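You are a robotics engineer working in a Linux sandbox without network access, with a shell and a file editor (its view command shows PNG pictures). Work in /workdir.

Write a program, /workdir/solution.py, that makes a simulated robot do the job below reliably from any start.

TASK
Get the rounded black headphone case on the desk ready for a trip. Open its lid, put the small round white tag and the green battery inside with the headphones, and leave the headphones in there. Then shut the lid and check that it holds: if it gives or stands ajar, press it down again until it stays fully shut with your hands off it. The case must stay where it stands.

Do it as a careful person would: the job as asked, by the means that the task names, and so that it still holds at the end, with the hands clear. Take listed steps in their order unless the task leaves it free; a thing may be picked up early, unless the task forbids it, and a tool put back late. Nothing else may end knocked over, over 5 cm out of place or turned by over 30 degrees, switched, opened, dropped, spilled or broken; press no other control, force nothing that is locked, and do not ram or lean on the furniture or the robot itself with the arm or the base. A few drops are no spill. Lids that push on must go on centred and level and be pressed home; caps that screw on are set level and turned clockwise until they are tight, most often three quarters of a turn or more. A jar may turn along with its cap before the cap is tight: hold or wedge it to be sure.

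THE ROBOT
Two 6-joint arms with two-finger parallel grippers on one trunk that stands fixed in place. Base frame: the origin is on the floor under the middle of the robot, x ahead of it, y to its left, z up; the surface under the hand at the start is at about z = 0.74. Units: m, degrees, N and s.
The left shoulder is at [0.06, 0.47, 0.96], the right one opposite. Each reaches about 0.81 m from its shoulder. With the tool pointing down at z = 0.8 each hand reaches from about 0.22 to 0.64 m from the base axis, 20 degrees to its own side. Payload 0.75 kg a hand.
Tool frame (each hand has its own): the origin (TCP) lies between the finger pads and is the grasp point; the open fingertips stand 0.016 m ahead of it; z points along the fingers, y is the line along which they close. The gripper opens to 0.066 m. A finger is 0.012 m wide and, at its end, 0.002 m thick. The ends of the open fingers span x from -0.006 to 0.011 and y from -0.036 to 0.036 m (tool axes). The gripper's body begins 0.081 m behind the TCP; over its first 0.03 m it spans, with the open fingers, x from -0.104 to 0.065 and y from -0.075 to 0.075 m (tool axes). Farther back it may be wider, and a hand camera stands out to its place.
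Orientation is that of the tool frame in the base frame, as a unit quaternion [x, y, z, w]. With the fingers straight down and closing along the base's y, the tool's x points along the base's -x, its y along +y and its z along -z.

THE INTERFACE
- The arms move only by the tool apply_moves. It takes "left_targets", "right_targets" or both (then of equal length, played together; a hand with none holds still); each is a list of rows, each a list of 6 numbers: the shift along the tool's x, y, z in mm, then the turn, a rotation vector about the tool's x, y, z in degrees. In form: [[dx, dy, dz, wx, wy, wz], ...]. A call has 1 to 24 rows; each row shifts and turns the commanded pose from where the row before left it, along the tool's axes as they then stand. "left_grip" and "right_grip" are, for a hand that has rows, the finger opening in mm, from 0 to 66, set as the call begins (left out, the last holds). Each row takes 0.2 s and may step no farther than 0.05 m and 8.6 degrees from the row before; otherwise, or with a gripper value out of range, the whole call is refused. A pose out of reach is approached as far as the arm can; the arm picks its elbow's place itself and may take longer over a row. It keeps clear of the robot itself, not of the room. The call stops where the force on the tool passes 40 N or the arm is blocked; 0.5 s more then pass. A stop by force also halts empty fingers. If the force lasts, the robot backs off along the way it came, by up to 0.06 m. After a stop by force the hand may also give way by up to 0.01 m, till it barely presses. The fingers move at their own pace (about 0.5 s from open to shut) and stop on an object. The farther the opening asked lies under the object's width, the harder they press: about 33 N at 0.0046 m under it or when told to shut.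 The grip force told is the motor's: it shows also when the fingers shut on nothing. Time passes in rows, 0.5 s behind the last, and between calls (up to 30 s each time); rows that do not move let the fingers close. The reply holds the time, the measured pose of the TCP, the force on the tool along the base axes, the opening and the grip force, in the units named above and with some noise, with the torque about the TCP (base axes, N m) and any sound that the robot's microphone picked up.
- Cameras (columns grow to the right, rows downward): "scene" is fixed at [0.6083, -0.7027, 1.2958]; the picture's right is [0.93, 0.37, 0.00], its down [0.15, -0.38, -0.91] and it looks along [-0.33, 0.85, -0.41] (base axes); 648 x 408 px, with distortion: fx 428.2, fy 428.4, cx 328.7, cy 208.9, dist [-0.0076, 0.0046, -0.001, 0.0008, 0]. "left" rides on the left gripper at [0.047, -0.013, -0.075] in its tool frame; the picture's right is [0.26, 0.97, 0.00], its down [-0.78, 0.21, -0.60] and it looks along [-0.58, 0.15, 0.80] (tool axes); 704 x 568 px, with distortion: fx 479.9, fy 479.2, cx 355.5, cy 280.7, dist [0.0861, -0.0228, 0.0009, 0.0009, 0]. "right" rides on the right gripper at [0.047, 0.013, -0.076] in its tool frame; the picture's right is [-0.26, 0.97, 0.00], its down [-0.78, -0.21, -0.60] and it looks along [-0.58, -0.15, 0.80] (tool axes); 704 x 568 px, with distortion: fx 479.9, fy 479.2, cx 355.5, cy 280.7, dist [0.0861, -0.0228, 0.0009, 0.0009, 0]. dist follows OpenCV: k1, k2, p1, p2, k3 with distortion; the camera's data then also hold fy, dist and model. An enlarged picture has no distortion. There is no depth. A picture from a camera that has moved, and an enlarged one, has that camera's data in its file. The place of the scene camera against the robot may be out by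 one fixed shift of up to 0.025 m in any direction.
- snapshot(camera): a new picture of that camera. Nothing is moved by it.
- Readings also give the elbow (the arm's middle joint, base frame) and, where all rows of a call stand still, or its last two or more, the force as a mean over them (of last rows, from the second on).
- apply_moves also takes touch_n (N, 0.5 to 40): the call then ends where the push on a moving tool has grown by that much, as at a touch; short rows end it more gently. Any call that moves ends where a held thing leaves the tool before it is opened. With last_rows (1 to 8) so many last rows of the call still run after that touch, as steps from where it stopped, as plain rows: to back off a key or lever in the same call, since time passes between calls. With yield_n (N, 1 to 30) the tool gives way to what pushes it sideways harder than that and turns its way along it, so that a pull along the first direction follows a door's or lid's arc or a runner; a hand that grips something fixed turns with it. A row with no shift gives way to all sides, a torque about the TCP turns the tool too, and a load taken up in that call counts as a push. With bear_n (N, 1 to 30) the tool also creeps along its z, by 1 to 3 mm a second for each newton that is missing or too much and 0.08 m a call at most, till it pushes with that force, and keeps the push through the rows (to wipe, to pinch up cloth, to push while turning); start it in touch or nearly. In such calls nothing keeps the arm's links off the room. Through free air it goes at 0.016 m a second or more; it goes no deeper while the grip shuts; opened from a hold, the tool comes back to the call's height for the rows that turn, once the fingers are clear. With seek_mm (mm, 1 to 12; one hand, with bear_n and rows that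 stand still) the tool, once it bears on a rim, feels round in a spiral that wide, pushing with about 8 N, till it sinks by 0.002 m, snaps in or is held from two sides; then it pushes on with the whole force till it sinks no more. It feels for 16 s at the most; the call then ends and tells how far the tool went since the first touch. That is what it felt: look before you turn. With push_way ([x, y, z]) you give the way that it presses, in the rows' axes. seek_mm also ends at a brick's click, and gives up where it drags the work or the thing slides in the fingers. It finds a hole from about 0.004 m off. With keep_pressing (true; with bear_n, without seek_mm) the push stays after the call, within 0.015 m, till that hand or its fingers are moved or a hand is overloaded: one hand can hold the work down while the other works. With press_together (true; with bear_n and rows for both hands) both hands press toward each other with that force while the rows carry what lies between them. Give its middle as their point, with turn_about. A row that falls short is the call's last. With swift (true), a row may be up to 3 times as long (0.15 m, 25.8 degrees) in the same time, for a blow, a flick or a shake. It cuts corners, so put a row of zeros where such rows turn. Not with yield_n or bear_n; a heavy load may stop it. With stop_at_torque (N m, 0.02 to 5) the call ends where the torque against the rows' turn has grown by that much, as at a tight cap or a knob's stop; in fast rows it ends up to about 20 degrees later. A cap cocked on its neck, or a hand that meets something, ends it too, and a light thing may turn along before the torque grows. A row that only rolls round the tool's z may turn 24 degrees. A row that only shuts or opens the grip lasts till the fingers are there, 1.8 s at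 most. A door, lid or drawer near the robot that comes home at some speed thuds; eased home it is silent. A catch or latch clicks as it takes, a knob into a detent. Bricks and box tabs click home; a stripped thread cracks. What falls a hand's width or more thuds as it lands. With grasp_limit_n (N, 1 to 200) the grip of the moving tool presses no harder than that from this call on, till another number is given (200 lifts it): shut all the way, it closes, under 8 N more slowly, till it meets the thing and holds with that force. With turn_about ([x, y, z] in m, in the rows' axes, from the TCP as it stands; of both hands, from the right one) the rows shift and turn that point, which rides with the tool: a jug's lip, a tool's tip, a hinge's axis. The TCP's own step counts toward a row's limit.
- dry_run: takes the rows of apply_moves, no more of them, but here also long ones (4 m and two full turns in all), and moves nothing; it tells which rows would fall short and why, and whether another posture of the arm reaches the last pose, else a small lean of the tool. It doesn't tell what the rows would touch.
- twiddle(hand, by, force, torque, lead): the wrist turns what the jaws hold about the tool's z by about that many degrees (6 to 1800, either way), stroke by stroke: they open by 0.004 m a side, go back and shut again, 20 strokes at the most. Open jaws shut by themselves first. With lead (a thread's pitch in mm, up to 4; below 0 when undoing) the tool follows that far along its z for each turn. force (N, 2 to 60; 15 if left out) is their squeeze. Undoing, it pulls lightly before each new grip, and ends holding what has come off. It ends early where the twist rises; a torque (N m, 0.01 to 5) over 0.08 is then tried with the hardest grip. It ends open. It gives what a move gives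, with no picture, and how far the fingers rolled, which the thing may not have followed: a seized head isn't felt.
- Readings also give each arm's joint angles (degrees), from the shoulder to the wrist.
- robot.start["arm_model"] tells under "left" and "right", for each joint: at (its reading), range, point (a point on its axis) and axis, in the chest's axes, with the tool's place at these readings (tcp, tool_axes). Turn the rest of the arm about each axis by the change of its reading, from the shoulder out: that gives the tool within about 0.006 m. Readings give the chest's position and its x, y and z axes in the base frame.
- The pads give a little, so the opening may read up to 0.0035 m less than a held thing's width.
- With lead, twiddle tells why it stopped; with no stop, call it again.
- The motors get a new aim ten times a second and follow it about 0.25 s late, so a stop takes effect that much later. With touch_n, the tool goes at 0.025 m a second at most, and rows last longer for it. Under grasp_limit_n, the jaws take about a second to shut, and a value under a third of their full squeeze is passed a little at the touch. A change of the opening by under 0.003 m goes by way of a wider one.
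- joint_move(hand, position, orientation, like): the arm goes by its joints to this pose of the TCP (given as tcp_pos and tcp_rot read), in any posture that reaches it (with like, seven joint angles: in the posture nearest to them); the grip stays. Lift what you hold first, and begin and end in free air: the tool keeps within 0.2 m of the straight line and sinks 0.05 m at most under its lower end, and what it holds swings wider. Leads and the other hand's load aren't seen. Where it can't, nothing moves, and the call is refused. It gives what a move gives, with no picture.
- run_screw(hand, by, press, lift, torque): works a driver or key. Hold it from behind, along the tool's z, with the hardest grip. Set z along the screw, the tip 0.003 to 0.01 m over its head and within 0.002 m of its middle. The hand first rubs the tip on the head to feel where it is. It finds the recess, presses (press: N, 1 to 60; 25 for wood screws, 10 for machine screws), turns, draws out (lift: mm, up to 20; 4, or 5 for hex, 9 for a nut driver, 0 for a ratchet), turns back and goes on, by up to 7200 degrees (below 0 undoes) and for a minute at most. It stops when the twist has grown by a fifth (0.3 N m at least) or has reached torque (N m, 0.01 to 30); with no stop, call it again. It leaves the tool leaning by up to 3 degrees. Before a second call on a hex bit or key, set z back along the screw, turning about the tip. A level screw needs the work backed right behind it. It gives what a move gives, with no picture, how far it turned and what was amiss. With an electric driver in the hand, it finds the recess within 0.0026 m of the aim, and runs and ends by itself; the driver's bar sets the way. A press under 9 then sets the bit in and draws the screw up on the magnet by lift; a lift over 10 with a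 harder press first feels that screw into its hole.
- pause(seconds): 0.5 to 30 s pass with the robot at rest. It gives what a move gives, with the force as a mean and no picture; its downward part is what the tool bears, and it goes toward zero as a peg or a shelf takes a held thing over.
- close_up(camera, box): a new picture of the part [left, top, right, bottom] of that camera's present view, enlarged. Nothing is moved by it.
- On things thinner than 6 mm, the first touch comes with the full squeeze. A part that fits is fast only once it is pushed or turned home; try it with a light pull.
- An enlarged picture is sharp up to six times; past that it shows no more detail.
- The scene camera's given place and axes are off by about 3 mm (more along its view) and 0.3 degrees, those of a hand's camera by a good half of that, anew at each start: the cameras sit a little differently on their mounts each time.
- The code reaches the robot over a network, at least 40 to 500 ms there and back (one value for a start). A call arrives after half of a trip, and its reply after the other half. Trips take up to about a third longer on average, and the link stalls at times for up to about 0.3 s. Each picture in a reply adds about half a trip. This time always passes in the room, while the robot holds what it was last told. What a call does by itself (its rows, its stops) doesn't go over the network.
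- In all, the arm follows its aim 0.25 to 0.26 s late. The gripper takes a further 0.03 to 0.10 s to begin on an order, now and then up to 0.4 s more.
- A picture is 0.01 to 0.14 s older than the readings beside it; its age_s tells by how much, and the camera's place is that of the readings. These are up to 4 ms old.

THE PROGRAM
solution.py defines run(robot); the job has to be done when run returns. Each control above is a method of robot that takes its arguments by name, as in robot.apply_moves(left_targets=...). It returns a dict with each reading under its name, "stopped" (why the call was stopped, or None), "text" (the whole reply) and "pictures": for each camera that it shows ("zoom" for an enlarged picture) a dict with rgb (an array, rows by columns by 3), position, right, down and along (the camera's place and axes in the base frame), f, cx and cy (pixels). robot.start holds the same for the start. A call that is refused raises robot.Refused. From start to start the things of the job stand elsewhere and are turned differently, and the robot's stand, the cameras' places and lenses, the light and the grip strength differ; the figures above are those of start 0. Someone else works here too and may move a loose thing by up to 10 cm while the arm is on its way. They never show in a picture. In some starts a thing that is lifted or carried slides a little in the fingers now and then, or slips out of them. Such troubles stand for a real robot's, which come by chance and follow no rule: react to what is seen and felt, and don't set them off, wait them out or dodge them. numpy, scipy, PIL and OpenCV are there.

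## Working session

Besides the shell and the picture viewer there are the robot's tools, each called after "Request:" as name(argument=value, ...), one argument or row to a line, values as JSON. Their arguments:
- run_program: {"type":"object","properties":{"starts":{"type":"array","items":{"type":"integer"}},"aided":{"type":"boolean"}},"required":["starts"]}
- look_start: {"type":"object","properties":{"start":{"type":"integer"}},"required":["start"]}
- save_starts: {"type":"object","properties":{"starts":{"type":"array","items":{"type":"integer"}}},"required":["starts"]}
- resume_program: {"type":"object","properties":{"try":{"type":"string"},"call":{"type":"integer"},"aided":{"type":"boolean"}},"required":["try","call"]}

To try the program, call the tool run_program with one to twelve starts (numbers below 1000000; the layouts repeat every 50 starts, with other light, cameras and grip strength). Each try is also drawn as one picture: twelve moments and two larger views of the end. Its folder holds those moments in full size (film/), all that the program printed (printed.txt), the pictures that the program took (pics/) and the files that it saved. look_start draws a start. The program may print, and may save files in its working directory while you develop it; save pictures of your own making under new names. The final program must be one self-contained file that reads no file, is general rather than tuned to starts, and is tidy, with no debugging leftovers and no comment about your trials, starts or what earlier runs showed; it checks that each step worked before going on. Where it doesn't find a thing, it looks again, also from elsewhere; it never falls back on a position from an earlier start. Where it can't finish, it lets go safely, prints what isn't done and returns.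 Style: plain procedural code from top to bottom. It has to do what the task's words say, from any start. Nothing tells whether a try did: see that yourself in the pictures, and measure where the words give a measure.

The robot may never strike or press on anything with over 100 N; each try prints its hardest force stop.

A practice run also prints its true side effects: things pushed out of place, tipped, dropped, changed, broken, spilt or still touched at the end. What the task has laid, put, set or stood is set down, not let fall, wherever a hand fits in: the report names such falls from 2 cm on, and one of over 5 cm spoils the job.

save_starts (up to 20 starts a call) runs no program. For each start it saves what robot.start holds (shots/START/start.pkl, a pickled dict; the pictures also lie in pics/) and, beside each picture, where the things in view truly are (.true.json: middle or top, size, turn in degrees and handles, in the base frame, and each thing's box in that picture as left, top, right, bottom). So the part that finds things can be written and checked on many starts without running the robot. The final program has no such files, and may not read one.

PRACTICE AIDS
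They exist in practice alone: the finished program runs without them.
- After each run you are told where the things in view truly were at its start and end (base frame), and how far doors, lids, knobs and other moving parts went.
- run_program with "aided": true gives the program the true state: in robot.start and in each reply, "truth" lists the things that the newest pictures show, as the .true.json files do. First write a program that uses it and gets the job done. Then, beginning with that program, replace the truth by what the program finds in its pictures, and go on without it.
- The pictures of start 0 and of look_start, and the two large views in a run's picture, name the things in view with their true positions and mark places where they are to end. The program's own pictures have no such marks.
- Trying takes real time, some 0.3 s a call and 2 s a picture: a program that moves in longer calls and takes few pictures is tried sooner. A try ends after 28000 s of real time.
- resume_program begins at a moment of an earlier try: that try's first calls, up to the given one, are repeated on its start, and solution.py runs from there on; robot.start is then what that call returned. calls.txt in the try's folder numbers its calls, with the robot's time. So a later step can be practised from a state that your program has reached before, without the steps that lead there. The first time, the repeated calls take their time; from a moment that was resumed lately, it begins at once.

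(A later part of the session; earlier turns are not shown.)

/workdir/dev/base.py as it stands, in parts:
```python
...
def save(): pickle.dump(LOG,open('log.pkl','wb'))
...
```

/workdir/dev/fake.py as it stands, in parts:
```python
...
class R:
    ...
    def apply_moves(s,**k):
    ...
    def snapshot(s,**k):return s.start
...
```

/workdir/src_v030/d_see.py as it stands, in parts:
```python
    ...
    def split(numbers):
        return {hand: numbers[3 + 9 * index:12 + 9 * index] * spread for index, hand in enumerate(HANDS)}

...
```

Request:
resume_program(
  try="031_start39",
  call=100,
  aided=true,
)

```text
start 39: the program ran to its end; ended at 219 s after 3 calls; force stops 0; side effects: cell on the floor; picture: runs/033_start39/film.png
truly, at the start (base frame, m): headphone case lid middle [0.511, 0.019, 0.816], turned to -0.0 degrees (shut 0.0, open 115.0); plastic token middle [0.362, 0.169, 0.742], turned 149.0 degrees; rechargeable battery middle [0.315, 0.077, 0.747], turned 20.0 degrees; headphone case middle [0.51, 0.02, 0.763], turned 0.0 degrees; laptop lid middle [0.44, 0.455, 0.805], turned to 24.4 degrees (shut 0.0, open 130.0); curved monitor middle [0.715, 0.079, 1.043], turned to 0.0 degrees (shut -3.0, open 14.0)
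truly, at the end (base frame, m): headphone case lid middle [0.508, 0.205, 0.873], turned to 115.0 degrees (shut 0.0, open 115.0); plastic token middle [0.518, 0.049, 0.746], turned 103.0 degrees; headphone case top [0.505, 0.024, 0.744], turned -1.0 degrees; headphone case middle [0.505, 0.024, 0.763], turned -1.0 degrees; travel headphones middle [0.506, 0.03, 0.758], turned -1.0 degrees; drum volume knob middle [0.331, -0.486, 0.804], turned to 180.0 degrees (shut 0.0, open 270.0); drum power switch middle [0.321, -0.519, 0.797], slid to 0.0 (shut 0.0, open 0.016); left mouse button middle [0.429, -0.402, 0.768], slid to -0.0 (shut 0.0, open 0.001); drum accent knob middle [0.425, -0.486, 0.804], turned to 90.0 degrees (shut 0.0, open 270.0); computer mouse middle [0.402, -0.416, 0.76], turned -89.0 degrees; laptop trackpad middle [0.362, 0.45, 0.751], slid to -0.0 (shut 0.0, open 0.001); mouse wheel middle [0.434, -0.416, 0.763], turned to -0.0 degrees (shut 0.0, open 360.0); right mouse button middle [0.43, -0.432, 0.767], slid to -0.0 (shut 0.0, open 0.001); drum voice button middle [0.311, -0.563, 0.791], slid to -0.0 (shut 0.0, open 0.002); kick decay knob middle [0.377, -0.548, 0.798], turned to 150.0 degrees (shut 0.0, open 270.0); drum reverb knob middle [0.463, -0.488, 0.804], turned to 90.0 degrees (shut 0.0, open 270.0)
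truly, parts that move: headphone case lid turns from 0 (shut) to 115 (open) degrees: -0 at the start, -0 to 115 on the way, 115 at the end; laptop lid turns from 0 (shut) to 130 (open) degrees: 24.4 at the start, 24.4 to 24.4 on the way, 24.4 at the end; curved monitor turns from -3 (shut) to 14 (open) degrees: 0 at the start, 0 to 0 on the way, 0 at the end; drum volume knob turns from 0 (shut) to 270 (open) degrees: 180 at the start, 180 to 180 on the way, 180 at the end; drum power switch slides from 0 (shut) to 16 (open) mm: 0 at the start, 0 to 0 on the way, 0 at the end; left mouse button slides from 0 (shut) to 1 (open) mm: -0 at the start, -0 to -0 on the way, -0 at the end; drum accent knob turns from 0 (shut) to 270 (open) degrees: 90 at the start, 90 to 90 on the way, 90 at the end; mouse wheel turns from 0 (shut) to 360 (open) degrees: -0 at the start, -0 to -0 on the way, -0 at the end
time_s: 217.0
left_tcp_pos: [0.305, 0.0981, 0.8137]
left_tcp_rot: [0.624, 0.774, -0.038, 0.098]
left_force: [8.9, -12.5, -6.5]
left_wrist_torque: [0.2, 0.22, 0.09]
left_finger_gap: 0.0661
left_gripper_force: 0.0
left_joint angles: [56.2, 24.6, 0.0, 106.9, 1.4, 36.4, -22.6]
left_elbow: [0.1576, 0.3203, 1.2078]
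right_tcp_pos: [0.2582, -0.3123, 1.0636]
right_tcp_rot: [-0.01, 1.0, 0.009, 0.01]
right_force: [0.4, 0.8, 0.4]
right_wrist_torque: [-0.02, 0.02, 0.03]
right_finger_gap: 0.0659
right_gripper_force: 0.0
right_joint angles: [38.4, -21.0, 0.0, 110.6, 0.2, 88.9, 37.2]
right_elbow: [0.0181, -0.502, 1.2611]
left joints allow a turn about the tool's z of: [150.0, -200.0]
chest position: [-0.0, 0.0001, 0.96]
chest axes: [[1.0, 0.0, 0.0], [0.0, 1.0, 0.0], [0.0, 0.0, 1.0]]
{'name': 'rechargeable battery', 'centre': [0.25, 0.0, 0.744], 'size': [0.014, 0.05, 0.014], 'yaw': 16.0, 'tilt': 26, 'foot_top_z': [0.73, 0.758]}
```

```bash
cd /workdir; cat > solution.py <<'EOF'
import numpy as np
from scipy.spatial.transform import Rotation as R
def run(robot):
    p0=np.array(robot.start["left_tcp_pos"]); r0=R.from_quat(robot.start["left_tcp_rot"])
    p1=np.array([0.305,0.0981,0.8137]); r1=R.from_quat([0.624,0.774,-0.038,0.098])
    n=24
    rv=(r0.inv()*r1).as_rotvec()
    print(np.degrees(rv))
    for i in range(n):
        r=r0*R.from_rotvec(rv*i/n)
        d=r.inv().apply((p1-p0)/n)*1000
        o=robot.apply_moves(left_targets=[[*map(float,d),*map(float,np.degrees(rv)/n)]])
        s=robot.snapshot(camera="scene")
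        b=[(t['centre'],t['yaw'],t['tilt']) for t in s.get("truth",[]) if 'batter' in t['name']]
        print(o["time_s"], o["left_tcp_pos"], b)
EOF
```

```text
(no output)
```

Request:
resume_program(
  try="031_start39",
  call=99,
  aided=true,
)

```text
start 39: the program ran to its end; ended at 251 s after 48 calls; force stops 0; side effects: cell on the floor; picture: runs/034_start39/film.png
truly, at the start (base frame, m): headphone case lid middle [0.511, 0.019, 0.816], turned to -0.0 degrees (shut 0.0, open 115.0); plastic token middle [0.362, 0.169, 0.742], turned 149.0 degrees; rechargeable battery middle [0.315, 0.077, 0.747], turned 20.0 degrees; headphone case middle [0.51, 0.02, 0.763], turned 0.0 degrees; laptop lid middle [0.44, 0.455, 0.805], turned to 24.4 degrees (shut 0.0, open 130.0); curved monitor middle [0.715, 0.079, 1.043], turned to 0.0 degrees (shut -3.0, open 14.0)
truly, at the end (base frame, m): headphone case lid middle [0.508, 0.205, 0.873], turned to 115.0 degrees (shut 0.0, open 115.0); plastic token middle [0.518, 0.049, 0.746], turned 103.0 degrees; headphone case top [0.505, 0.024, 0.744], turned -1.0 degrees; headphone case middle [0.505, 0.024, 0.763], turned -1.0 degrees; travel headphones middle [0.506, 0.03, 0.758], turned -1.0 degrees; drum volume knob middle [0.331, -0.486, 0.804], turned to 180.0 degrees (shut 0.0, open 270.0); drum power switch middle [0.321, -0.519, 0.797], slid to 0.0 (shut 0.0, open 0.016); left mouse button middle [0.429, -0.402, 0.768], slid to -0.0 (shut 0.0, open 0.001); drum accent knob middle [0.425, -0.486, 0.804], turned to 90.0 degrees (shut 0.0, open 270.0); computer mouse middle [0.402, -0.416, 0.76], turned -89.0 degrees; laptop trackpad middle [0.362, 0.45, 0.751], slid to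 -0.0 (shut 0.0, open 0.001); mouse wheel middle [0.434, -0.416, 0.763], turned to -0.0 degrees (shut 0.0, open 360.0); right mouse button middle [0.43, -0.432, 0.767], slid to -0.0 (shut 0.0, open 0.001); drum voice button middle [0.311, -0.563, 0.791], slid to -0.0 (shut 0.0, open 0.002); kick decay knob middle [0.377, -0.548, 0.798], turned to 150.0 degrees (shut 0.0, open 270.0); drum reverb knob middle [0.463, -0.488, 0.804], turned to 90.0 degrees (shut 0.0, open 270.0)
truly, parts that move: headphone case lid turns from 0 (shut) to 115 (open) degrees: -0 at the start, -0 to 115 on the way, 115 at the end; laptop lid turns from 0 (shut) to 130 (open) degrees: 24.4 at the start, 24.4 to 24.4 on the way, 24.4 at the end; curved monitor turns from -3 (shut) to 14 (open) degrees: 0 at the start, 0 to 0 on the way, 0 at the end; drum volume knob turns from 0 (shut) to 270 (open) degrees: 180 at the start, 180 to 180 on the way, 180 at the end; drum power switch slides from 0 (shut) to 16 (open) mm: 0 at the start, 0 to 0 on the way, 0 at the end; left mouse button slides from 0 (shut) to 1 (open) mm: -0 at the start, -0 to -0 on the way, -0 at the end; drum accent knob turns from 0 (shut) to 270 (open) degrees: 90 at the start, 90 to 90 on the way, 90 at the end; mouse wheel turns from 0 (shut) to 360 (open) degrees: -0 at the start, -0 to -0 on the way, -0 at the end
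[-17.63973828 -10.07797808  73.88703765]
211.7 [0.4283, 0.0763, 0.9722] [([0.315, 0.077, 0.747], 20.0, 0)]
213.3 [0.4225, 0.0777, 0.9654] [([0.315, 0.077, 0.747], 20.0, 0)]
215.0 [0.4176, 0.0793, 0.9592] [([0.315, 0.077, 0.747], 20.0, 0)]
216.6 [0.412, 0.0789, 0.9527] [([0.315, 0.077, 0.747], 20.0, 0)]
218.3 [0.407, 0.0804, 0.9463] [([0.315, 0.077, 0.747], 20.0, 0)]
220.0 [0.4013, 0.0815, 0.9398] [([0.315, 0.077, 0.747], 20.0, 0)]
221.7 [0.3967, 0.0825, 0.9331] [([0.315, 0.077, 0.747], 20.0, 0)]
223.3 [0.3917, 0.0834, 0.9265] [([0.315, 0.077, 0.747], 20.0, 0)]
225.0 [0.3863, 0.0841, 0.9202] [([0.315, 0.077, 0.747], 20.0, 0)]
226.8 [0.3818, 0.0854, 0.9126] [([0.315, 0.077, 0.747], 20.0, 0)]
228.5 [0.3764, 0.0856, 0.9065] [([0.315, 0.077, 0.747], 20.0, 0)]
230.2 [0.3704, 0.0863, 0.9004] [([0.315, 0.077, 0.747], 20.0, 0)]
231.9 [0.3664, 0.0874, 0.893] [([0.315, 0.077, 0.747], 20.0, 0)]
233.6 [0.3612, 0.0875, 0.8862] [([0.315, 0.077, 0.747], 20.0, 0)]
235.2 [0.3566, 0.0886, 0.8797] [([0.315, 0.077, 0.747], 20.0, 0)]
236.9 [0.3512, 0.0903, 0.872] [([0.315, 0.077, 0.747], 20.0, 0)]
238.5 [0.3455, 0.0911, 0.8653] [([0.315, 0.077, 0.747], 20.0, 0)]
240.2 [0.34, 0.0918, 0.8584] [([0.315, 0.077, 0.747], 20.0, 0)]
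241.8 [0.3351, 0.0922, 0.8531] [([0.315, 0.077, 0.747], 20.0, 0)]
243.5 [0.3299, 0.0933, 0.8456] [([0.315, 0.077, 0.747], 20.0, 0)]
245.2 [0.324, 0.0945, 0.8393] [([0.315, 0.077, 0.747], 20.0, 0)]
247.1 [0.3194, 0.0944, 0.8329] [([0.315, 0.077, 0.747], 20.0, 0)]
248.7 [0.3137, 0.0969, 0.8252] [([0.315, 0.077, 0.747], 20.0, 0)]
250.4 [0.3087, 0.0976, 0.8191] [([0.273, 0.025, 0.747], -162.0, 121)]
```

```bash
cd /workdir; dev/final.sh; md5sum solution.py; cat dev/final.sh dev/mk.sh; cat src/z_dev.py; cat runs/031_start34/printed.txt; ls runs/031_start34/film
```

```text
unused ['run'] lines 1267 long []
8ea0ed7b6bee60cbdcf1c238701eb3c5  solution.py
#!/bin/bash
cd /workdir; python3 - <<'P'
import glob,re,ast
s=''.join(open(f).read() for f in sorted(glob.glob('src/[a-y]_*.py')))
s=re.sub(r'\n+(# -{20,} [^\n]*)\n+',r'\n\n\n\1\n\n',s).rstrip()+'\n'
open('solution.py','w').write(s)
t=ast.parse(s);names=[n.id for n in ast.walk(t) if isinstance(n,ast.Name) and isinstance(n.ctx,ast.Load)]
defs=[n.name for n in t.body if isinstance(n,(ast.FunctionDef,ast.ClassDef))]+[x.id for n in t.body if isinstance(n,ast.Assign) for x in n.targets]+[a.asname or a.name for n in t.body if isinstance(n,(ast.Import,ast.ImportFrom)) for a in n.names]
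print('unused',[d for d in defs if d not in names],'lines',s.count('\n'),'long',[i+1 for i,l in enumerate(s.split('\n')) if len(l)>120])
for f in ast.walk(t):
    if isinstance(f,ast.FunctionDef):
        loads={n.id for n in ast.walk(f) if isinstance(n,ast.Name) and isinstance(n.ctx,ast.Load)}
        st={n.id for n in ast.walk(f) if isinstance(n,ast.Name) and isinstance(n.ctx,ast.Store)}|{a.arg for a in f.args.args}
        if st-loads-{'_'}:print(f.name,'unused local',st-loads-{'_'})
        if st&set(defs):print(f.name,'shadows',st&set(defs))
P
#!/bin/bash
# usage: mk.sh [experiment file]  -> solution.py with the logging tail
cd /workdir; cat src/[a-y]_*.py $1 src/z_dev.py > solution.py; python3 -c "import ast;ast.parse(open('/workdir/solution.py').read())"


import pickle as _pk, time as _time
np.set_printoptions(precision=3, suppress=True, linewidth=220)
_LOG = []
_out = open('trace.txt', 'w')
def _say(*a): print(*a, file=_out, flush=True)
def _truth(r):
    return {t['name']: t for t in r.get('truth', []) if 'centre' in t}
def tr(robot, tag='', c='scene'):
    T = _truth(robot.snapshot(camera=c)); l = T.get('headphone case lid', {}); k = T.get('headphone case', {})
    print('  ', tag, 'lid', l.get('now'), 'case', k.get('centre'), k.get('yaw'), k.get('tilt'))
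    return T
class _Spy:
    def __init__(s, robot): s.r = robot; s.start = robot.start; s.Refused = robot.Refused; _LOG.append(('start', {}, robot.start, None))
    def __getattr__(s, name):
        def call(**k):
            import copy, traceback
            r = getattr(s.r, name)(**k)
            _LOG.append((name, k, r, copy.deepcopy(dict(ARMS=ARMS, CASE=CASE, THINGS=THINGS, stack=[f.name for f in traceback.extract_stack()[-9:-1]]))))
            heard = [l for l in r['text'].split('\n') if 'heard' in l]
            if r['stopped'] or heard: _say('  [call', len(_LOG) - 1, *_LOG[-1][3]['stack'][-5:-2], (r['stopped'] or '')[:170], *heard, ']')
            return r
        return call
def _watch(name, show):
    f = globals()[name]
    def g(*a, **k):
        r = f(*a, **k); t = show(a, r)
        if t is not None: _say(f'#{len(_LOG) - 1}', name, t)
        return r
    globals()[name] = g
_watch('solve_calibration', lambda a, r: f'{np.round(r, 1)} {(CASE["place"] * [1e3, 1e3, 1]).round(1)}')
_watch('look_at_case', lambda a, r: None if r is not None and False else f'{a[1][0]} {None if r is None else (r * [1e3, 1e3, 1, 1]).round(1)}')
_watch('travel', lambda a, r: None if r else 'FAILED')
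def _rel(p): return ((p[:2] - CASE['place'][:2]) * 1e3).round().astype(int)
def _plan(a, p):
    if p is None: return a[0] + ' None'
    t = lambda T: round(np.degrees(np.arccos(-T[2, 2])))
    return f'{a[0]} {_rel(THINGS[a[0]]["place"])} {p[0]} tilt {t(p[1])}>{t(p[2])} to {_rel(transform(p[2], FINGERTIP))}'
_watch('plan_carry', _plan)
_watch('locate', lambda a, r: f'{a[1]} {r and (_rel(THINGS[a[1]]["place"]), THINGS[a[1]]["inside"])}')
_watch('follow_thing', lambda a, r: 'None' if r is None else f'{((r - a[3])[:2, 3] * 1e3).round(1)}')
_watch('pick', lambda a, r: f'{r} {ARMS[a[2]]["gap"]}')
_watch('carry', lambda a, r: f'{r and (_rel(THINGS[a[1]]["place"]), THINGS[a[1]]["inside"])}')
_watch('grip', lambda a, r: f'{r} tip z {(transform(tool_now(a[1]), finger_points(a[2] or 20))[:, 2].min() - DESK) * 1e3:.1f}' if _LOG[-1][3]['stack'][-4] in ('pick', 'set_down') and tool_now(a[1])[2, 3] < 0.785 else None)
_run = run
def run(robot):
    try: _run(_Spy(robot))
    finally: _pk.dump(_LOG, open('log.pkl', 'wb'))
The tag and the battery are packed and the lid is shut.
00_0s.png
01_28s.png
02_73s.png
03_98s.png
04_131s.png
05_158s.png
06_211s.png
07_248s.png
08_312s.png
09_392s.png
10_466s.png
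11_547s.png
```

View /workdir/runs/031_start34/film.png

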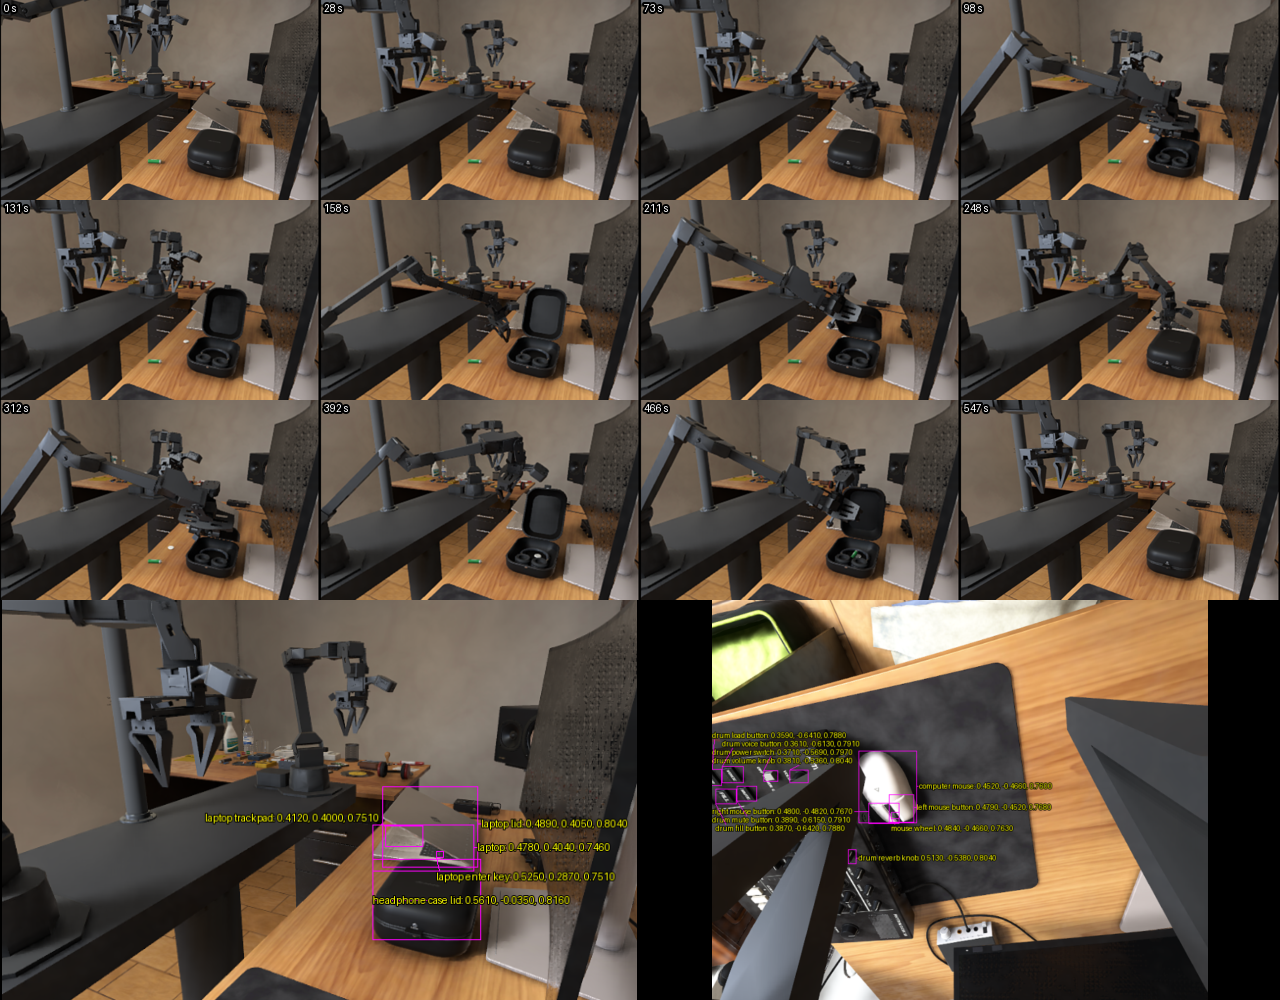

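```bash
cd /workdir; dev/mk.sh; cat src/d_see.py src/e_steps.py
```

```text
# ---------------------------------------------------------------- pictures

def camera_mount(hand, shift=(0, 0, 0)):
    """A hand camera's pose in the tool frame."""
    right = unit(np.array([0.2562 * SIDE[hand], 0.9666, 0]))
    along = unit(np.array([-0.5773, 0.1531 * SIDE[hand], 0.8020]))
    down = unit(np.cross(along, right))
    return pose(np.add((0.0471, -0.0125 * SIDE[hand], -0.0755), shift), np.c_[right, down, np.cross(right, down)])


def camera_pose(view, offset=None, mount=None):
    """Where the camera truly was, given the joints' zero offsets and the shift of its mount."""
    hand = view["hand"]
    offset = ARMS[hand]["offset"] if offset is None else offset
    mount = ARMS[hand]["mount"] if mount is None else mount
    return tool_pose(hand, view["read"] + offset) @ camera_mount(hand, mount)


def make_view(hand, picture):
    """An undistorted picture, with a mask of what the open fingers leave free."""
    rgb = np.ascontiguousarray(picture["rgb"][..., :3])
    height, width = rgb.shape[:2]
    lens = np.array([[picture["f"], 0, picture["cx"]], [0, picture.get("fy", picture["f"]), picture["cy"]], [0, 0, 1]])
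    maps = cv2.initUndistortRectifyMap(lens, np.array(picture.get("dist", np.zeros(5)), float), None, lens,
                                       (width, height), cv2.CV_32FC1)
    free = np.ones((height, width), np.uint8)
    for finger in ([(-50, 405), (195, 190), (225, 190), (243, 245), (180, 580), (-50, 580)],
                   [(760, 110), (505, 100), (505, 185), (715, 545), (760, 545)]):
        cv2.fillPoly(free, [np.int32([(x if hand == "right" else 711 - x, y) for x, y in finger])], 0)
    free = cv2.erode(cv2.remap(free, *maps, cv2.INTER_NEAREST), np.ones((5, 5), np.uint8), borderValue=0)
    rgb = cv2.remap(rgb, *maps, cv2.INTER_LINEAR)
    return {"hand": hand, "read": ARMS[hand]["read"], "lens": lens, "rgb": rgb, "free": free,
            "red": cv2.GaussianBlur(rgb[..., 0].astype(np.float32), (0, 0), 0.8)}


def take_view(robot, hand):
    send(robot, hand, [ARMS[hand]["aim"]])
    return make_view(hand, robot.snapshot(camera=hand)["pictures"][hand])


def to_pixels(view, points):
    """Pixels of points given in the camera's frame."""
    return (points / np.maximum(points[..., 2:], 0.01) @ view["lens"].T)[..., :2]


def on_level(view, pixels, height):
    """Where the rays through these pixels meet a level plane at this height over the desk."""
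    camera = camera_pose(view)
    rays = np.insert(np.asarray(pixels, float), 2, 1, axis=-1) @ np.linalg.inv(view["lens"]).T @ camera[:3, :3].T
    return camera[:3, 3] + rays * (DESK + height - camera[2, 3]) / np.minimum(rays[..., 2:], -1e-3)


def viewpoint(hand, eye, target, camera_side):
    """Joint angles that put the camera at or near the eye, facing the target, on that side of the hand."""
    def frame(along, side):
        across = unit(np.cross(along, side))
        return np.c_[along, across, np.cross(along, across)]

    mount = camera_mount(hand)
    for retreat in (0, 0.03, 0.06, 0.1):
        place = eye + retreat * (unit(shoulder(hand) - eye) + (0, 0, 0.4))
        axes = frame(unit(target - place), camera_side) @ frame(mount[:3, 2], (1, 0, 0)).T
        joints = joints_for(hand, pose(place - axes @ mount[:3, 3], axes))
        if joints is not None and clearance(hand, joints) > 0.03:
            return joints
    return None


def view_from(robot, hand, eye, target, camera_side=(-1, 0, 0)):
    """A picture from an eye toward a target, both in the case's frame; None if it is out of reach."""
    joints = viewpoint(hand, *transform(case_frame(), [eye, target]), camera_side)
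    if joints is None:
        return None
    make_way(robot, hand)
    return take_view(robot, hand) if travel(robot, hand, joints) else None


def sample(image, pixels, order):
    return map_coordinates(image, [pixels[..., 1], pixels[..., 0]], order=order, mode="constant")


def find_edges(view, pixels, normals, reach):
    """The step from dark to bright along each normal: its pixel, whether there is one, whether it is in view."""
    steps = np.arange(-reach - 4, reach + 5.0)
    lines = pixels[:, None] + steps[None, :, None] * normals[:, None]
    red, free = sample(view["red"], lines, 1), sample(view["free"], lines, 0) > 0
    level = np.log(red + 30)
    sharp = 1.5 * (level[:, 5:-3] - level[:, 3:-5])
    broad = (level[:, 7:-1] + level[:, 8:] - level[:, 1:-7] - level[:, :-8]) / 2
    score = np.minimum(sharp, broad) * (free[:, 8:] & free[:, :-8]) * (1 - 0.3 * np.abs(steps[4:-4]) / reach)
    near = np.clip(score.argmax(axis=1)[:, None] + np.arange(-2, 3), 0, score.shape[1] - 1)
    weights = np.maximum(np.take_along_axis(red[:, 5:-3] - red[:, 3:-5], near, axis=1), 0) ** 2 + 1e-9
    offsets = (weights * steps[4:-4][near]).sum(axis=1) / weights.sum(axis=1)
    in_view = free[:, len(steps) // 2]
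    return pixels + offsets[:, None] * normals, (score.max(axis=1) > 0.2) & in_view, in_view


# ---------------------------------------------------------------- seeing the case

def ring(inset, height):
    angles = np.linspace(0, np.pi / 2, 5)
    corner = HALF_SIZE - CORNER + (CORNER - inset) * np.c_[np.cos(angles), np.sin(angles)]
    points = np.vstack([corner * signs for signs in ((1, 1), (-1, 1), (-1, -1), (1, -1))])
    return np.insert(points, 2, height, axis=1)


def case_parts():
    """The case as convex pieces: the corners of each, and whether it belongs to the lid."""
    angles = np.linspace(0, np.pi / 2, 7)
    profile = ROUNDING * (1 - np.c_[np.cos(angles), np.sin(angles)])
    base = np.vstack([ring(inset, rise) for inset, rise in profile] + [ring(0, SEAM)])
    lid = np.vstack([ring(inset, HEIGHT - drop) for inset, drop in profile] + [ring(0, SEAM)])
    bead = np.vstack([ring(-0.0018, SEAM - 0.0035), ring(-0.0018, SEAM - 0.0005)])
    tab = np.array([(x, y, TAB_HEIGHT + z) for x in (-TAB_HALF_WIDTH, TAB_HALF_WIDTH)
                    for y in (TAB_END, -0.1) for z in (-0.002, 0.002)])
    return [(base, False), (bead, False), (lid, True), (bead + (0, 0, 0.004), True), (tab, True)]


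def case_pixels(view, camera, state, points, on_lid):
    """Pixels of points on the case. The state: x, y, yaw, lid angle, the camera's shift and turn."""
    seen_from = np.linalg.inv(camera @ pose(state[4:7], turn(state[7:]))) @ case_frame(state[:3])
    points = np.where(np.reshape(on_lid, (-1, 1)), transform(lid_frame(state[3]), points), points)
    return to_pixels(view, transform(seen_from, points))


def case_outline(view, camera, state):
    """Points spread along the case's silhouette, whether each is on the lid, and its outward normal."""
    hulls = []
    for points, on_lid in case_parts():
        pixels = case_pixels(view, camera, state, points, on_lid)
        order = cv2.convexHull(pixels.astype(np.float32), returnPoints=False)[:, 0]
        sides = np.roll(pixels[order], -1, axis=0) - pixels[order]
        hulls.append((points[order], on_lid, pixels[order], sides, unit(sides[:, ::-1] * (1, -1))))
    outline = []
    for index, (points, on_lid, _, sides, normals) in enumerate(hulls):
        ends = np.r_[0, np.cumsum(np.linalg.norm(sides, axis=1) + 1e-9)]
        spots = np.interp(np.arange(2, ends[-1], max(5, ends[-1] / 500)), ends, np.arange(len(ends)))
        side, share = spots.astype(int), spots[:, None] % 1
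        spread = points[side] * (1 - share) + np.roll(points, -1, axis=0)[side] * share
        pixels = case_pixels(view, camera, state, spread, on_lid)
        outside = np.all([(pixels @ other[4].T - (other[2] * other[4]).sum(axis=1)).max(axis=1) > 0
                          for other in hulls[:index] + hulls[index + 1:]], axis=0)
        outline.append(np.c_[spread, np.full(len(side), on_lid), normals[side]][outside])
    outline = np.vstack(outline)
    return outline[:, :3], outline[:, 3] > 0, outline[:, 4:]


def search_case(view, state, reach, count=1):
    """States with the case shifted to where its dark shape fits best, within so many pixels."""
    camera, pad = camera_pose(view), reach // 4
    bright = np.clip((view["red"] - 95) / 30, -1, 1) * view["free"]
    bright = cv2.resize(bright, None, fx=0.25, fy=0.25, interpolation=cv2.INTER_AREA)
    shape = np.zeros(np.add(bright.shape, 2 * pad), np.uint8)
    for points, on_lid in case_parts():
        corners = np.int32(np.round(case_pixels(view, camera, state, points, on_lid) / 4)) + pad
        cv2.fillConvexPoly(shape, cv2.convexHull(corners), 1)
    band = np.ones((9, 9), np.uint8)
    pattern = (cv2.dilate(shape, band) - 2.05 * shape + cv2.erode(shape, band)).astype(np.float32)
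    score = cv2.matchTemplate(pattern, bright, cv2.TM_CCORR)
    middle = case_pixels(view, camera, state, np.array([(0, 0, SEAM)]), False)[0]
    states = []
    for _ in range(count):
        lowest, _, _, best = cv2.minMaxLoc(score)
        cv2.circle(score, best, 14, lowest, -1)
        states.append(np.r_[on_level(view, middle + 4 * (pad - np.array(best)), SEAM)[:2], state[2:]])
    return states


def fit_case(view, state, spread, reaches=(20, 14, 9, 6, 4, 3)):
    """Refine a state on the picture's edges; spread is how far each of its numbers may be off."""
    camera, guess, nudges = camera_pose(view), state, 1e-3 * np.diag(spread)
    for reach in reaches:
        points, on_lid, normals = case_outline(view, camera, state)
        edges, found, in_view = find_edges(view, case_pixels(view, camera, state, points, on_lid), normals, reach)
        marks = points[found], on_lid[found], normals[found], edges[found]
        scale = max(1, reach / 3)
        for _ in range(3):
            misses = edge_misses(view, camera, state, marks)
            slopes = np.array([edge_misses(view, camera, state + nudge, marks) - misses for nudge in nudges]) * 1e3
            weighted = slopes / (4 * (scale ** 2 + misses ** 2))
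            state = state - spread * np.linalg.solve(weighted @ slopes.T + np.eye(len(state)),
                                                     weighted @ misses + (state - guess) / spread)
    close = np.abs(edge_misses(view, camera, state, marks)) < 1.5
    return {"view": view, "state": state, "marks": [column[close] for column in marks],
            "count": close.sum(), "share": close.sum() / max(in_view.sum(), 50)}


def edge_misses(view, camera, state, marks):
    points, on_lid, normals, edges = marks
    return ((case_pixels(view, camera, state, points, on_lid) - edges) * normals).sum(axis=1)


def rough_sighting(view, place=None):
    """The shut case as a camera of uncertain pose sees it: near a place, or anywhere in the picture."""
    reach, count = (320, 6) if place is None else (100, 2)
    if place is None:
        place = np.r_[on_level(view, view["lens"][:2, 2], SEAM)[:2], 0]
    spread = np.array([0.03, 0.03, 8, 1e-3, 0.01, 0.01, 0.01, 3, 3, 3])
    sightings = [fit_case(view, search_case(view, state, 40)[0], spread)
                 for state in search_case(view, np.r_[place, np.zeros(7)], reach, count)]
    return max(sightings, key=lambda sighting: sighting["share"])


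# ---------------------------------------------------------------- calibration

def measure_mount(views):
    """How the camera sits shifted on its hand, from the fingers' outline in its own pictures."""
    hand = views[0]["hand"]
    view = dict(views[0], red=np.max([each["red"] for each in views], axis=0), free=np.ones_like(views[0]["free"]))
    corners = np.array([(-0.0062, 0.033, -0.004), (-0.002, 0.033, 0.016), (0.0079, 0.033, 0.016),
                        (0.0079, 0.035, 0.016), (0.0119, 0.0444, -0.004)])
    sides = [(corners[index] * (1, sign, 1), corners[index + 1] * (1, sign, 1))[::sign]
             for sign in (-1, 1) for index in (0, 1, 3)]
    points = np.vstack([np.linspace(first, last, 12)[2:-2] for first, last in sides])
    ahead = points + np.repeat([0.01 * (last - first) for first, last in sides], 8, axis=0)

    def pixels(shift, spots):
        return to_pixels(view, transform(np.linalg.inv(camera_mount(hand, shift / 1000)), spots))

    shift = np.zeros(3)
    for reach in (20, 10, 4):
        normals = unit(pixels(shift, ahead) - pixels(shift, points))[:, ::-1] * (1, -1)
        edges, found, _ = find_edges(view, pixels(shift, points), normals, reach)
        shift = least_squares(lambda s: np.r_[((pixels(s, points) - edges) * normals).sum(axis=1)[found], s / 2],
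                              shift, loss="soft_l1").x
    return shift / 1000


def solve_calibration(sightings, mounts):
    """Fit the joints' zero offsets and the case's place to all sightings. Returns the miss of each in pixels."""
    spread = np.array([2, 1, 1.5, 4, 2, 4, 0.0006, 0.0006, 0.0006])

    def split(numbers):
        return {hand: numbers[3 + 9 * index:12 + 9 * index] * spread for index, hand in enumerate(HANDS)}

    def misses(numbers):
        errors, state, result = split(numbers), np.r_[numbers[:3], np.zeros(7)], []
        for sighting in sightings:
            view = sighting["view"]
            offset, mount = np.split(errors[view["hand"]], [6])
            camera = camera_pose(view, offset, mounts[view["hand"]] + mount)
            result.append(edge_misses(view, camera, state, sighting["marks"]))
        return result

    numbers = np.r_[CASE["place"], np.zeros(18)]
    for scale in (20, 1):
        numbers = least_squares(lambda n: np.r_[np.concatenate(misses(n)) / 2, n[3:]], numbers,
                                loss="soft_l1", f_scale=scale, x_scale="jac", max_nfev=30).x
    CASE["place"] = numbers[:3]
    for hand, errors in split(numbers).items():
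        ARMS[hand]["offset"], ARMS[hand]["mount"] = errors[:6], mounts[hand] + errors[6:]
    return [np.median(np.abs(each)) for each in misses(numbers)]



# ---------------------------------------------------------------- finding the case

def find_case(robot):
    """Look for the shut case, first in the start pictures and then from other places."""
    views = [make_view(hand, robot.start["pictures"][hand]) for hand in HANDS]
    starts = {hand: joints_now(hand) for hand in HANDS}
    for hand, swing in (("right", -12), ("left", -12), ("right", -28), ("left", -28), (None, 0)):
        best = max((rough_sighting(view) for view in views), key=lambda sighting: sighting["share"])
        if best["share"] > 0.6:
            CASE["place"] = best["state"][:3]
            return
        if hand:
            drive(robot, hand, joints_between(joints_now(hand), starts[hand] + (swing, 0, 0, 0, 0, 0), 3))
            views = [take_view(robot, hand)]
    raise Unfinished("the case was not found")


def calibrate(robot):
    """Look at the case from several postures of each arm and learn how their readings are off. Returns the views."""
    stations = np.array([[(-0.20, 0.10, 0.36), (0, 0, 0.05), (-1, 0, 0)],
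                         [(-0.24, 0.08, 0.26), (0, 0, 0.05), (-1, 0, 0)],
                         [(-0.12, 0.22, 0.30), (0, 0.02, 0.05), (-0.5, 1, 0)],
                         [(-0.05, 0.13, 0.34), (0, 0, 0.05), (-0.3, -1, 0)],
                         [(-0.04, 0.21, 0.27), (0, 0.04, 0.05), (-0.2, -1, 0)]])
    for _ in range(3):
        views = []
        for hand in ("right", "left"):
            own = [view_from(robot, hand, *station * (1, SIDE[hand], 1)) for station in stations]
            views += [view for view in own if view]
        if fit_views(views):
            return views
    raise Unfinished("the case could not be measured")


def fit_views(views):
    """Calibrate on the views that show the case clearly. Returns whether they agree."""
    mounts = {hand: measure_mount([view for view in views if view["hand"] == hand])
              for hand in {view["hand"] for view in views}}
    sightings = [rough_sighting(view, CASE["place"]) for view in views]
    for least_share in (0.8, 0.7):
        clear = [sighting for sighting in sightings if sighting["share"] > least_share]
        if any(sum(sighting["view"]["hand"] == hand for sighting in clear) < 2 for hand in HANDS):
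            CASE["place"] = clear[0]["state"][:3] if clear else CASE["place"]
            return False
        misses = solve_calibration(clear, mounts)
        state, spread = np.r_[CASE["place"], np.zeros(7)], np.r_[np.full(4, 1e-4), CAMERA_SPREAD]
        sightings = [fit_case(view, state, spread, (6, 4, 3)) for view in views]
    return np.median(misses) < 0.8


def look_at_case(robot, hand, angles, may_tilt=False):
    """The case's x, y, yaw and lid angle, sought from each of these lid angles; None if it is not seen."""
    spread = np.r_[0.015, 0.015, 4, 8, CAMERA_SPREAD * (10 if may_tilt else 1)]
    for x, y, z in ((-0.24, 0.04, 0.33), (-0.16, 0.10, 0.38), (-0.26, 0.10, 0.26)):
        view = view_from(robot, hand, (x, y * SIDE[hand], z), (0, 0, 0.05))
        if view:
            states = [np.r_[CASE["place"], angle, np.zeros(6)] for angle in angles]
            states += [search_case(view, state, 160)[0] for state in states]
            best = max((fit_case(view, state, spread) for state in states), key=lambda sighting: sighting["count"])
            if best["share"] > 0.55:
                return best["state"][:4]
    return None


def measure_case(robot, hands, angles):
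    """Bring the case's place and its lid's angle up to date."""
    for tried, hand in product((angles, range(0, LID_STOP + 1, 23)), hands):
        state = look_at_case(robot, hand, tried)
        if state is not None:
            CASE.update(place=state[:3], lid=state[3])
            return
    raise Unfinished("the case is no longer to be seen")
```

Request:
run_program(
  starts=[34],
  aided=true,
)

```text
start 34: the program ran to its end; ended at 360 s after 195 calls; force stops 0; side effects: none; picture: runs/035_start34/film.png
truly, at the start (base frame, m): headphone case lid middle [0.561, -0.031, 0.816], turned to -0.0 degrees (shut 0.0, open 115.0); plastic token middle [0.415, 0.079, 0.742], turned -142.0 degrees; rechargeable battery middle [0.363, -0.132, 0.747], turned -69.0 degrees
truly, at the end (base frame, m): headphone case lid middle [0.563, -0.032, 0.816], turned to -0.0 degrees (shut 0.0, open 115.0); laptop lid middle [0.49, 0.405, 0.805], turned to 24.4 degrees (shut 0.0, open 130.0); laptop trackpad middle [0.412, 0.4, 0.751], slid to -0.0 (shut 0.0, open 0.001); drum volume knob middle [0.381, -0.536, 0.804], turned to 180.0 degrees (shut 0.0, open 270.0); drum power switch middle [0.371, -0.569, 0.797], slid to 0.0 (shut 0.0, open 0.016); left mouse button middle [0.479, -0.452, 0.768], slid to -0.0 (shut 0.0, open 0.001); computer mouse middle [0.452, -0.466, 0.76], turned -89.0 degrees; laptop middle [0.478, 0.404, 0.746], turned 8.0 degrees; mouse wheel middle [0.484, -0.466, 0.763], turned to -0.0 degrees (shut 0.0, open 360.0); right mouse button middle [0.48, -0.482, 0.767], slid to -0.0 (shut 0.0, open 0.001); laptop enter key middle [0.525, 0.287, 0.751], slid to -0.0 (shut 0.0, open 0.001); drum voice button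 middle [0.361, -0.613, 0.791], slid to -0.0 (shut 0.0, open 0.002); drum reverb knob middle [0.513, -0.538, 0.804], turned to 90.0 degrees (shut 0.0, open 270.0); drum mute button middle [0.389, -0.615, 0.791], slid to -0.0 (shut 0.0, open 0.002); drum load button middle [0.359, -0.641, 0.788], slid to -0.0 (shut 0.0, open 0.002); drum fill button middle [0.387, -0.642, 0.788], slid to -0.0 (shut 0.0, open 0.002)
truly, parts that move: headphone case lid turns from 0 (shut) to 115 (open) degrees: -0 at the start, -0 to 115 on the way, -0 at the end; laptop lid turns from 0 (shut) to 130 (open) degrees: 24.4 at the start, 24.4 to 24.4 on the way, 24.4 at the end; laptop trackpad slides from 0 (shut) to 1 (open) mm: -0 at the start, -0 to -0 on the way, -0 at the end; laptop enter key slides from 0 (shut) to 1 (open) mm: -0 at the start, -0 to -0 on the way, -0 at the end; curved monitor turns from -3 (shut) to 14 (open) degrees: 0 at the start, 0 to 0 on the way, 0 at the end; laptop power key slides from 0 (shut) to 1 (open) mm: -0 at the start, -0 to -0 on the way, -0 at the end; laptop space bar slides from 0 (shut) to 1 (open) mm: -0 at the start, -0 to -0 on the way, -0 at the end; interface line knob turns from 0 (shut) to 270 (open) degrees: 100 at the start, 100 to 100 on the way, 100 at the end
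The tag and the battery are packed and the lid is shut.
```

```bash
cd /workdir; awk 'NR>=75 && NR<=150' runs/031_start34/calls.txt | sed 's/apply_moves/m/; s/snapshot/SNAP/' | tr '\n' ';'; ls runs/031_start34/pics | grep png | tr '\n' ' '; cat > solution.py <<'EOF'
def run(robot):
    print(robot.start.get("text","")[:400])
    r = robot.snapshot(camera="scene")
    for t in r.get("truth", []):
        s = str(t)
        if 'laptop' in s or 'token' in s: print(s[:300])
EOF
```

```text
75 154.5 s m;76 154.6 s SNAP;77 156.3 s m;78 157.3 s m;79 158.3 s m;80 159.2 s m;81 160.2 s m;82 161.2 s m;83 162.0 s m;84 162.1 s SNAP;85 164.1 s m;86 165.1 s m;87 166.4 s m;88 171.1 s m;89 174.4 s m;90 175.2 s m;91 175.3 s SNAP;92 179.6 s m;93 179.7 s SNAP;94 185.1 s m;95 189.4 s m;96 191.0 s m;97 193.9 s m;98 199.3 s m;99 203.5 s m;100 205.4 s m;101 207.0 s m;102 210.7 s m;103 214.1 s m;104 216.1 s m;105 217.6 s m;106 222.8 s m;107 226.7 s m;108 227.4 s m;109 227.5 s SNAP;110 233.6 s m;111 235.1 s m;112 235.9 s m;113 236.8 s m;114 237.8 s m;115 238.6 s m;116 238.7 s SNAP;117 240.4 s m;118 241.4 s m;119 242.4 s m;120 243.4 s m;121 244.3 s m;122 245.3 s m;123 246.1 s m;124 246.2 s SNAP;125 247.8 s m;126 248.6 s m;127 249.9 s m;128 252.1 s m;129 255.4 s m;130 256.3 s m;131 257.5 s m;132 258.5 s m;133 259.5 s m;134 260.5 s m;135 261.5 s m;136 262.4 s m;137 264.0 s m;138 265.2 s m;139 267.2 s m;140 268.2 s m;141 269.5 s m;142 274.5 s m;143 278.8 s m;144 279.5 s m;145 279.6 s SNAP;146 289.6 s m;147 295.3 s m;148 299.0 s m;149 299.8 s m;150 299.9 s SNAP;000_left.png 000_right.png 000_scene.png 005_right.png 009_right.png 012_right.png 016_right.png 019_right.png 024_left.png 028_left.png 031_left.png 035_left.png 038_left.png 045_left.png 062_left.png 080_left.png 093_right.png 102_right.png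 110_left.png 112_left.png 132_left.png 140_left.png 148_left.png 172_right.png 178_left.png 189_left.png 203_left.png 215_right.png 218_right.png 236_right.png 241_right.png 246_right.png 269_right.png 273_left.png 291_left.png 305_left.png 312_right.png 
```

Request:
resume_program(
  try="031_start34",
  call=130,
  aided=true,
)

```text
start 34: the program ran to its end; ended at 256 s after 1 calls; force stops 0; side effects: key tag is still touched; key tag does not stay where it was left; picture: runs/036_start34/film.png
truly, at the start (base frame, m): headphone case lid middle [0.561, -0.031, 0.816], turned to -0.0 degrees (shut 0.0, open 115.0); plastic token middle [0.415, 0.079, 0.742], turned -142.0 degrees; rechargeable battery middle [0.363, -0.132, 0.747], turned -69.0 degrees
truly, at the end (base frame, m): headphone case lid middle [0.56, -0.032, 0.816], turned to -0.0 degrees (shut 0.0, open 115.0); plastic token middle [0.378, -0.001, 0.779], turned 125.0 degrees; rechargeable battery middle [0.363, -0.132, 0.747], turned -69.0 degrees; headphone case middle [0.558, -0.031, 0.763], turned -1.0 degrees; laptop enter key middle [0.525, 0.287, 0.751], slid to -0.0 (shut 0.0, open 0.001); drum volume knob middle [0.381, -0.536, 0.804], turned to 180.0 degrees (shut 0.0, open 270.0); drum power switch middle [0.371, -0.569, 0.797], slid to 0.0 (shut 0.0, open 0.016); left mouse button middle [0.479, -0.452, 0.768], slid to -0.0 (shut 0.0, open 0.001); computer mouse middle [0.452, -0.466, 0.76], turned -89.0 degrees; mouse wheel middle [0.484, -0.466, 0.763], turned to -0.0 degrees (shut 0.0, open 360.0); right mouse button middle [0.48, -0.482, 0.767], slid to -0.0 (shut 0.0, open 0.001); laptop trackpad middle [0.412, 0.4, 0.751], slid to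 -0.0 (shut 0.0, open 0.001); drum voice button middle [0.361, -0.613, 0.791], slid to -0.0 (shut 0.0, open 0.002); drum reverb knob middle [0.513, -0.538, 0.804], turned to 90.0 degrees (shut 0.0, open 270.0); laptop middle [0.478, 0.404, 0.746], turned 8.0 degrees; drum mute button middle [0.389, -0.615, 0.791], slid to -0.0 (shut 0.0, open 0.002)
truly, parts that move: headphone case lid turns from 0 (shut) to 115 (open) degrees: -0 at the start, -0 to 115 on the way, -0 at the end; laptop lid turns from 0 (shut) to 130 (open) degrees: 24.4 at the start, 23.6 to 24.4 on the way, 23.6 at the end; laptop trackpad slides from 0 (shut) to 1 (open) mm: -0 at the start, -0 to -0 on the way, -0 at the end; laptop enter key slides from 0 (shut) to 1 (open) mm: -0 at the start, -0 to -0 on the way, -0 at the end; curved monitor turns from -3 (shut) to 14 (open) degrees: 0 at the start, 0 to 0 on the way, 0 at the end; monitor input button slides from 0 (shut) to 2 (open) mm: -0 at the start, -0 to -0 on the way, -0 at the end; monitor power button slides from 0 (shut) to 2 (open) mm: -0 at the start, -0 to -0 on the way, -0 at the end; drum swing knob turns from 0 (shut) to 270 (open) degrees: 90 at the start, 90 to 90 on the way, 90 at the end
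time_s: 255.4
left_tcp_pos: [0.3745, -0.0096, 0.7902]
left_tcp_rot: [0.497, 0.868, -0.01, 0.022]
left_force: [3.3, -4.6, 5.7]
left_mean force: [4.4, -5.33, 5.64]
left_wrist_torque: [0.24, 0.24, 0.11]
left_finger_gap: 0.0255
left_gripper_force: 32.5
left_joint angles: [56.8, 54.6, 0.0, 53.9, -0.1, 68.7, -2.8]
left_elbow: [0.2145, 0.2363, 1.0828]
right_tcp_pos: [0.2634, -0.31, 1.0593]
right_tcp_rot:
{'name': 'plastic token', 'centre': [0.378, -0.001, 0.779], 'size': [0.027, 0.027, 0.005], 'yaw': 125.0, 'tilt': 0, 'foot_top_z': [0.776, 0.782]}
{'name': 'laptop enter key', 'centre': [0.525, 0.287, 0.751], 'handles': [[0.525, 0.287, 0.752]], 'moves': 'slides', 'axis': [0.0, 0.0, -1.0], 'now': -0.0, 'shut_open': [0.0, 0.001]}
{'name': 'laptop trackpad', 'centre': [0.412, 0.4, 0.751], 'handles': [[0.412, 0.4, 0.752]], 'moves': 'slides', 'axis': [0.0, 0.0, -1.0], 'now': -0.0, 'shut_open': [0.0, 0.001]}
{'name': 'laptop', 'centre': [0.478, 0.404, 0.746], 'size': [0.012, 0.248, 0.356], 'yaw': 8.0, 'tilt': 90, 'foot_top_z': [0.74, 0.751]}
{'name': 'laptop lid', 'centre': [0.489, 0.405, 0.804], 'handles': [[0.38, 0.398, 0.852]], 'moves': 'turns', 'axis': [-0.07, 1.0, 0.0], 'pivot': [0.599, 0.412, 0.753], 'now': 23.6, 'shut_open': [0.0, 130.0]}
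```

```bash
cd /workdir/runs/031_start34/pics; python3 -c "
from PIL import Image
fs='093_right 102_right 110_left 132_left 140_left 148_left'.split()
m=Image.new('RGB',(3*470,2*379))
for i,f in enumerate(fs): m.paste(Image.open(f+'.png').resize((470,379)),((i%3)*470,(i//3)*379))
m.save('/tmp/m.png')"
```

```text
(no output)
```

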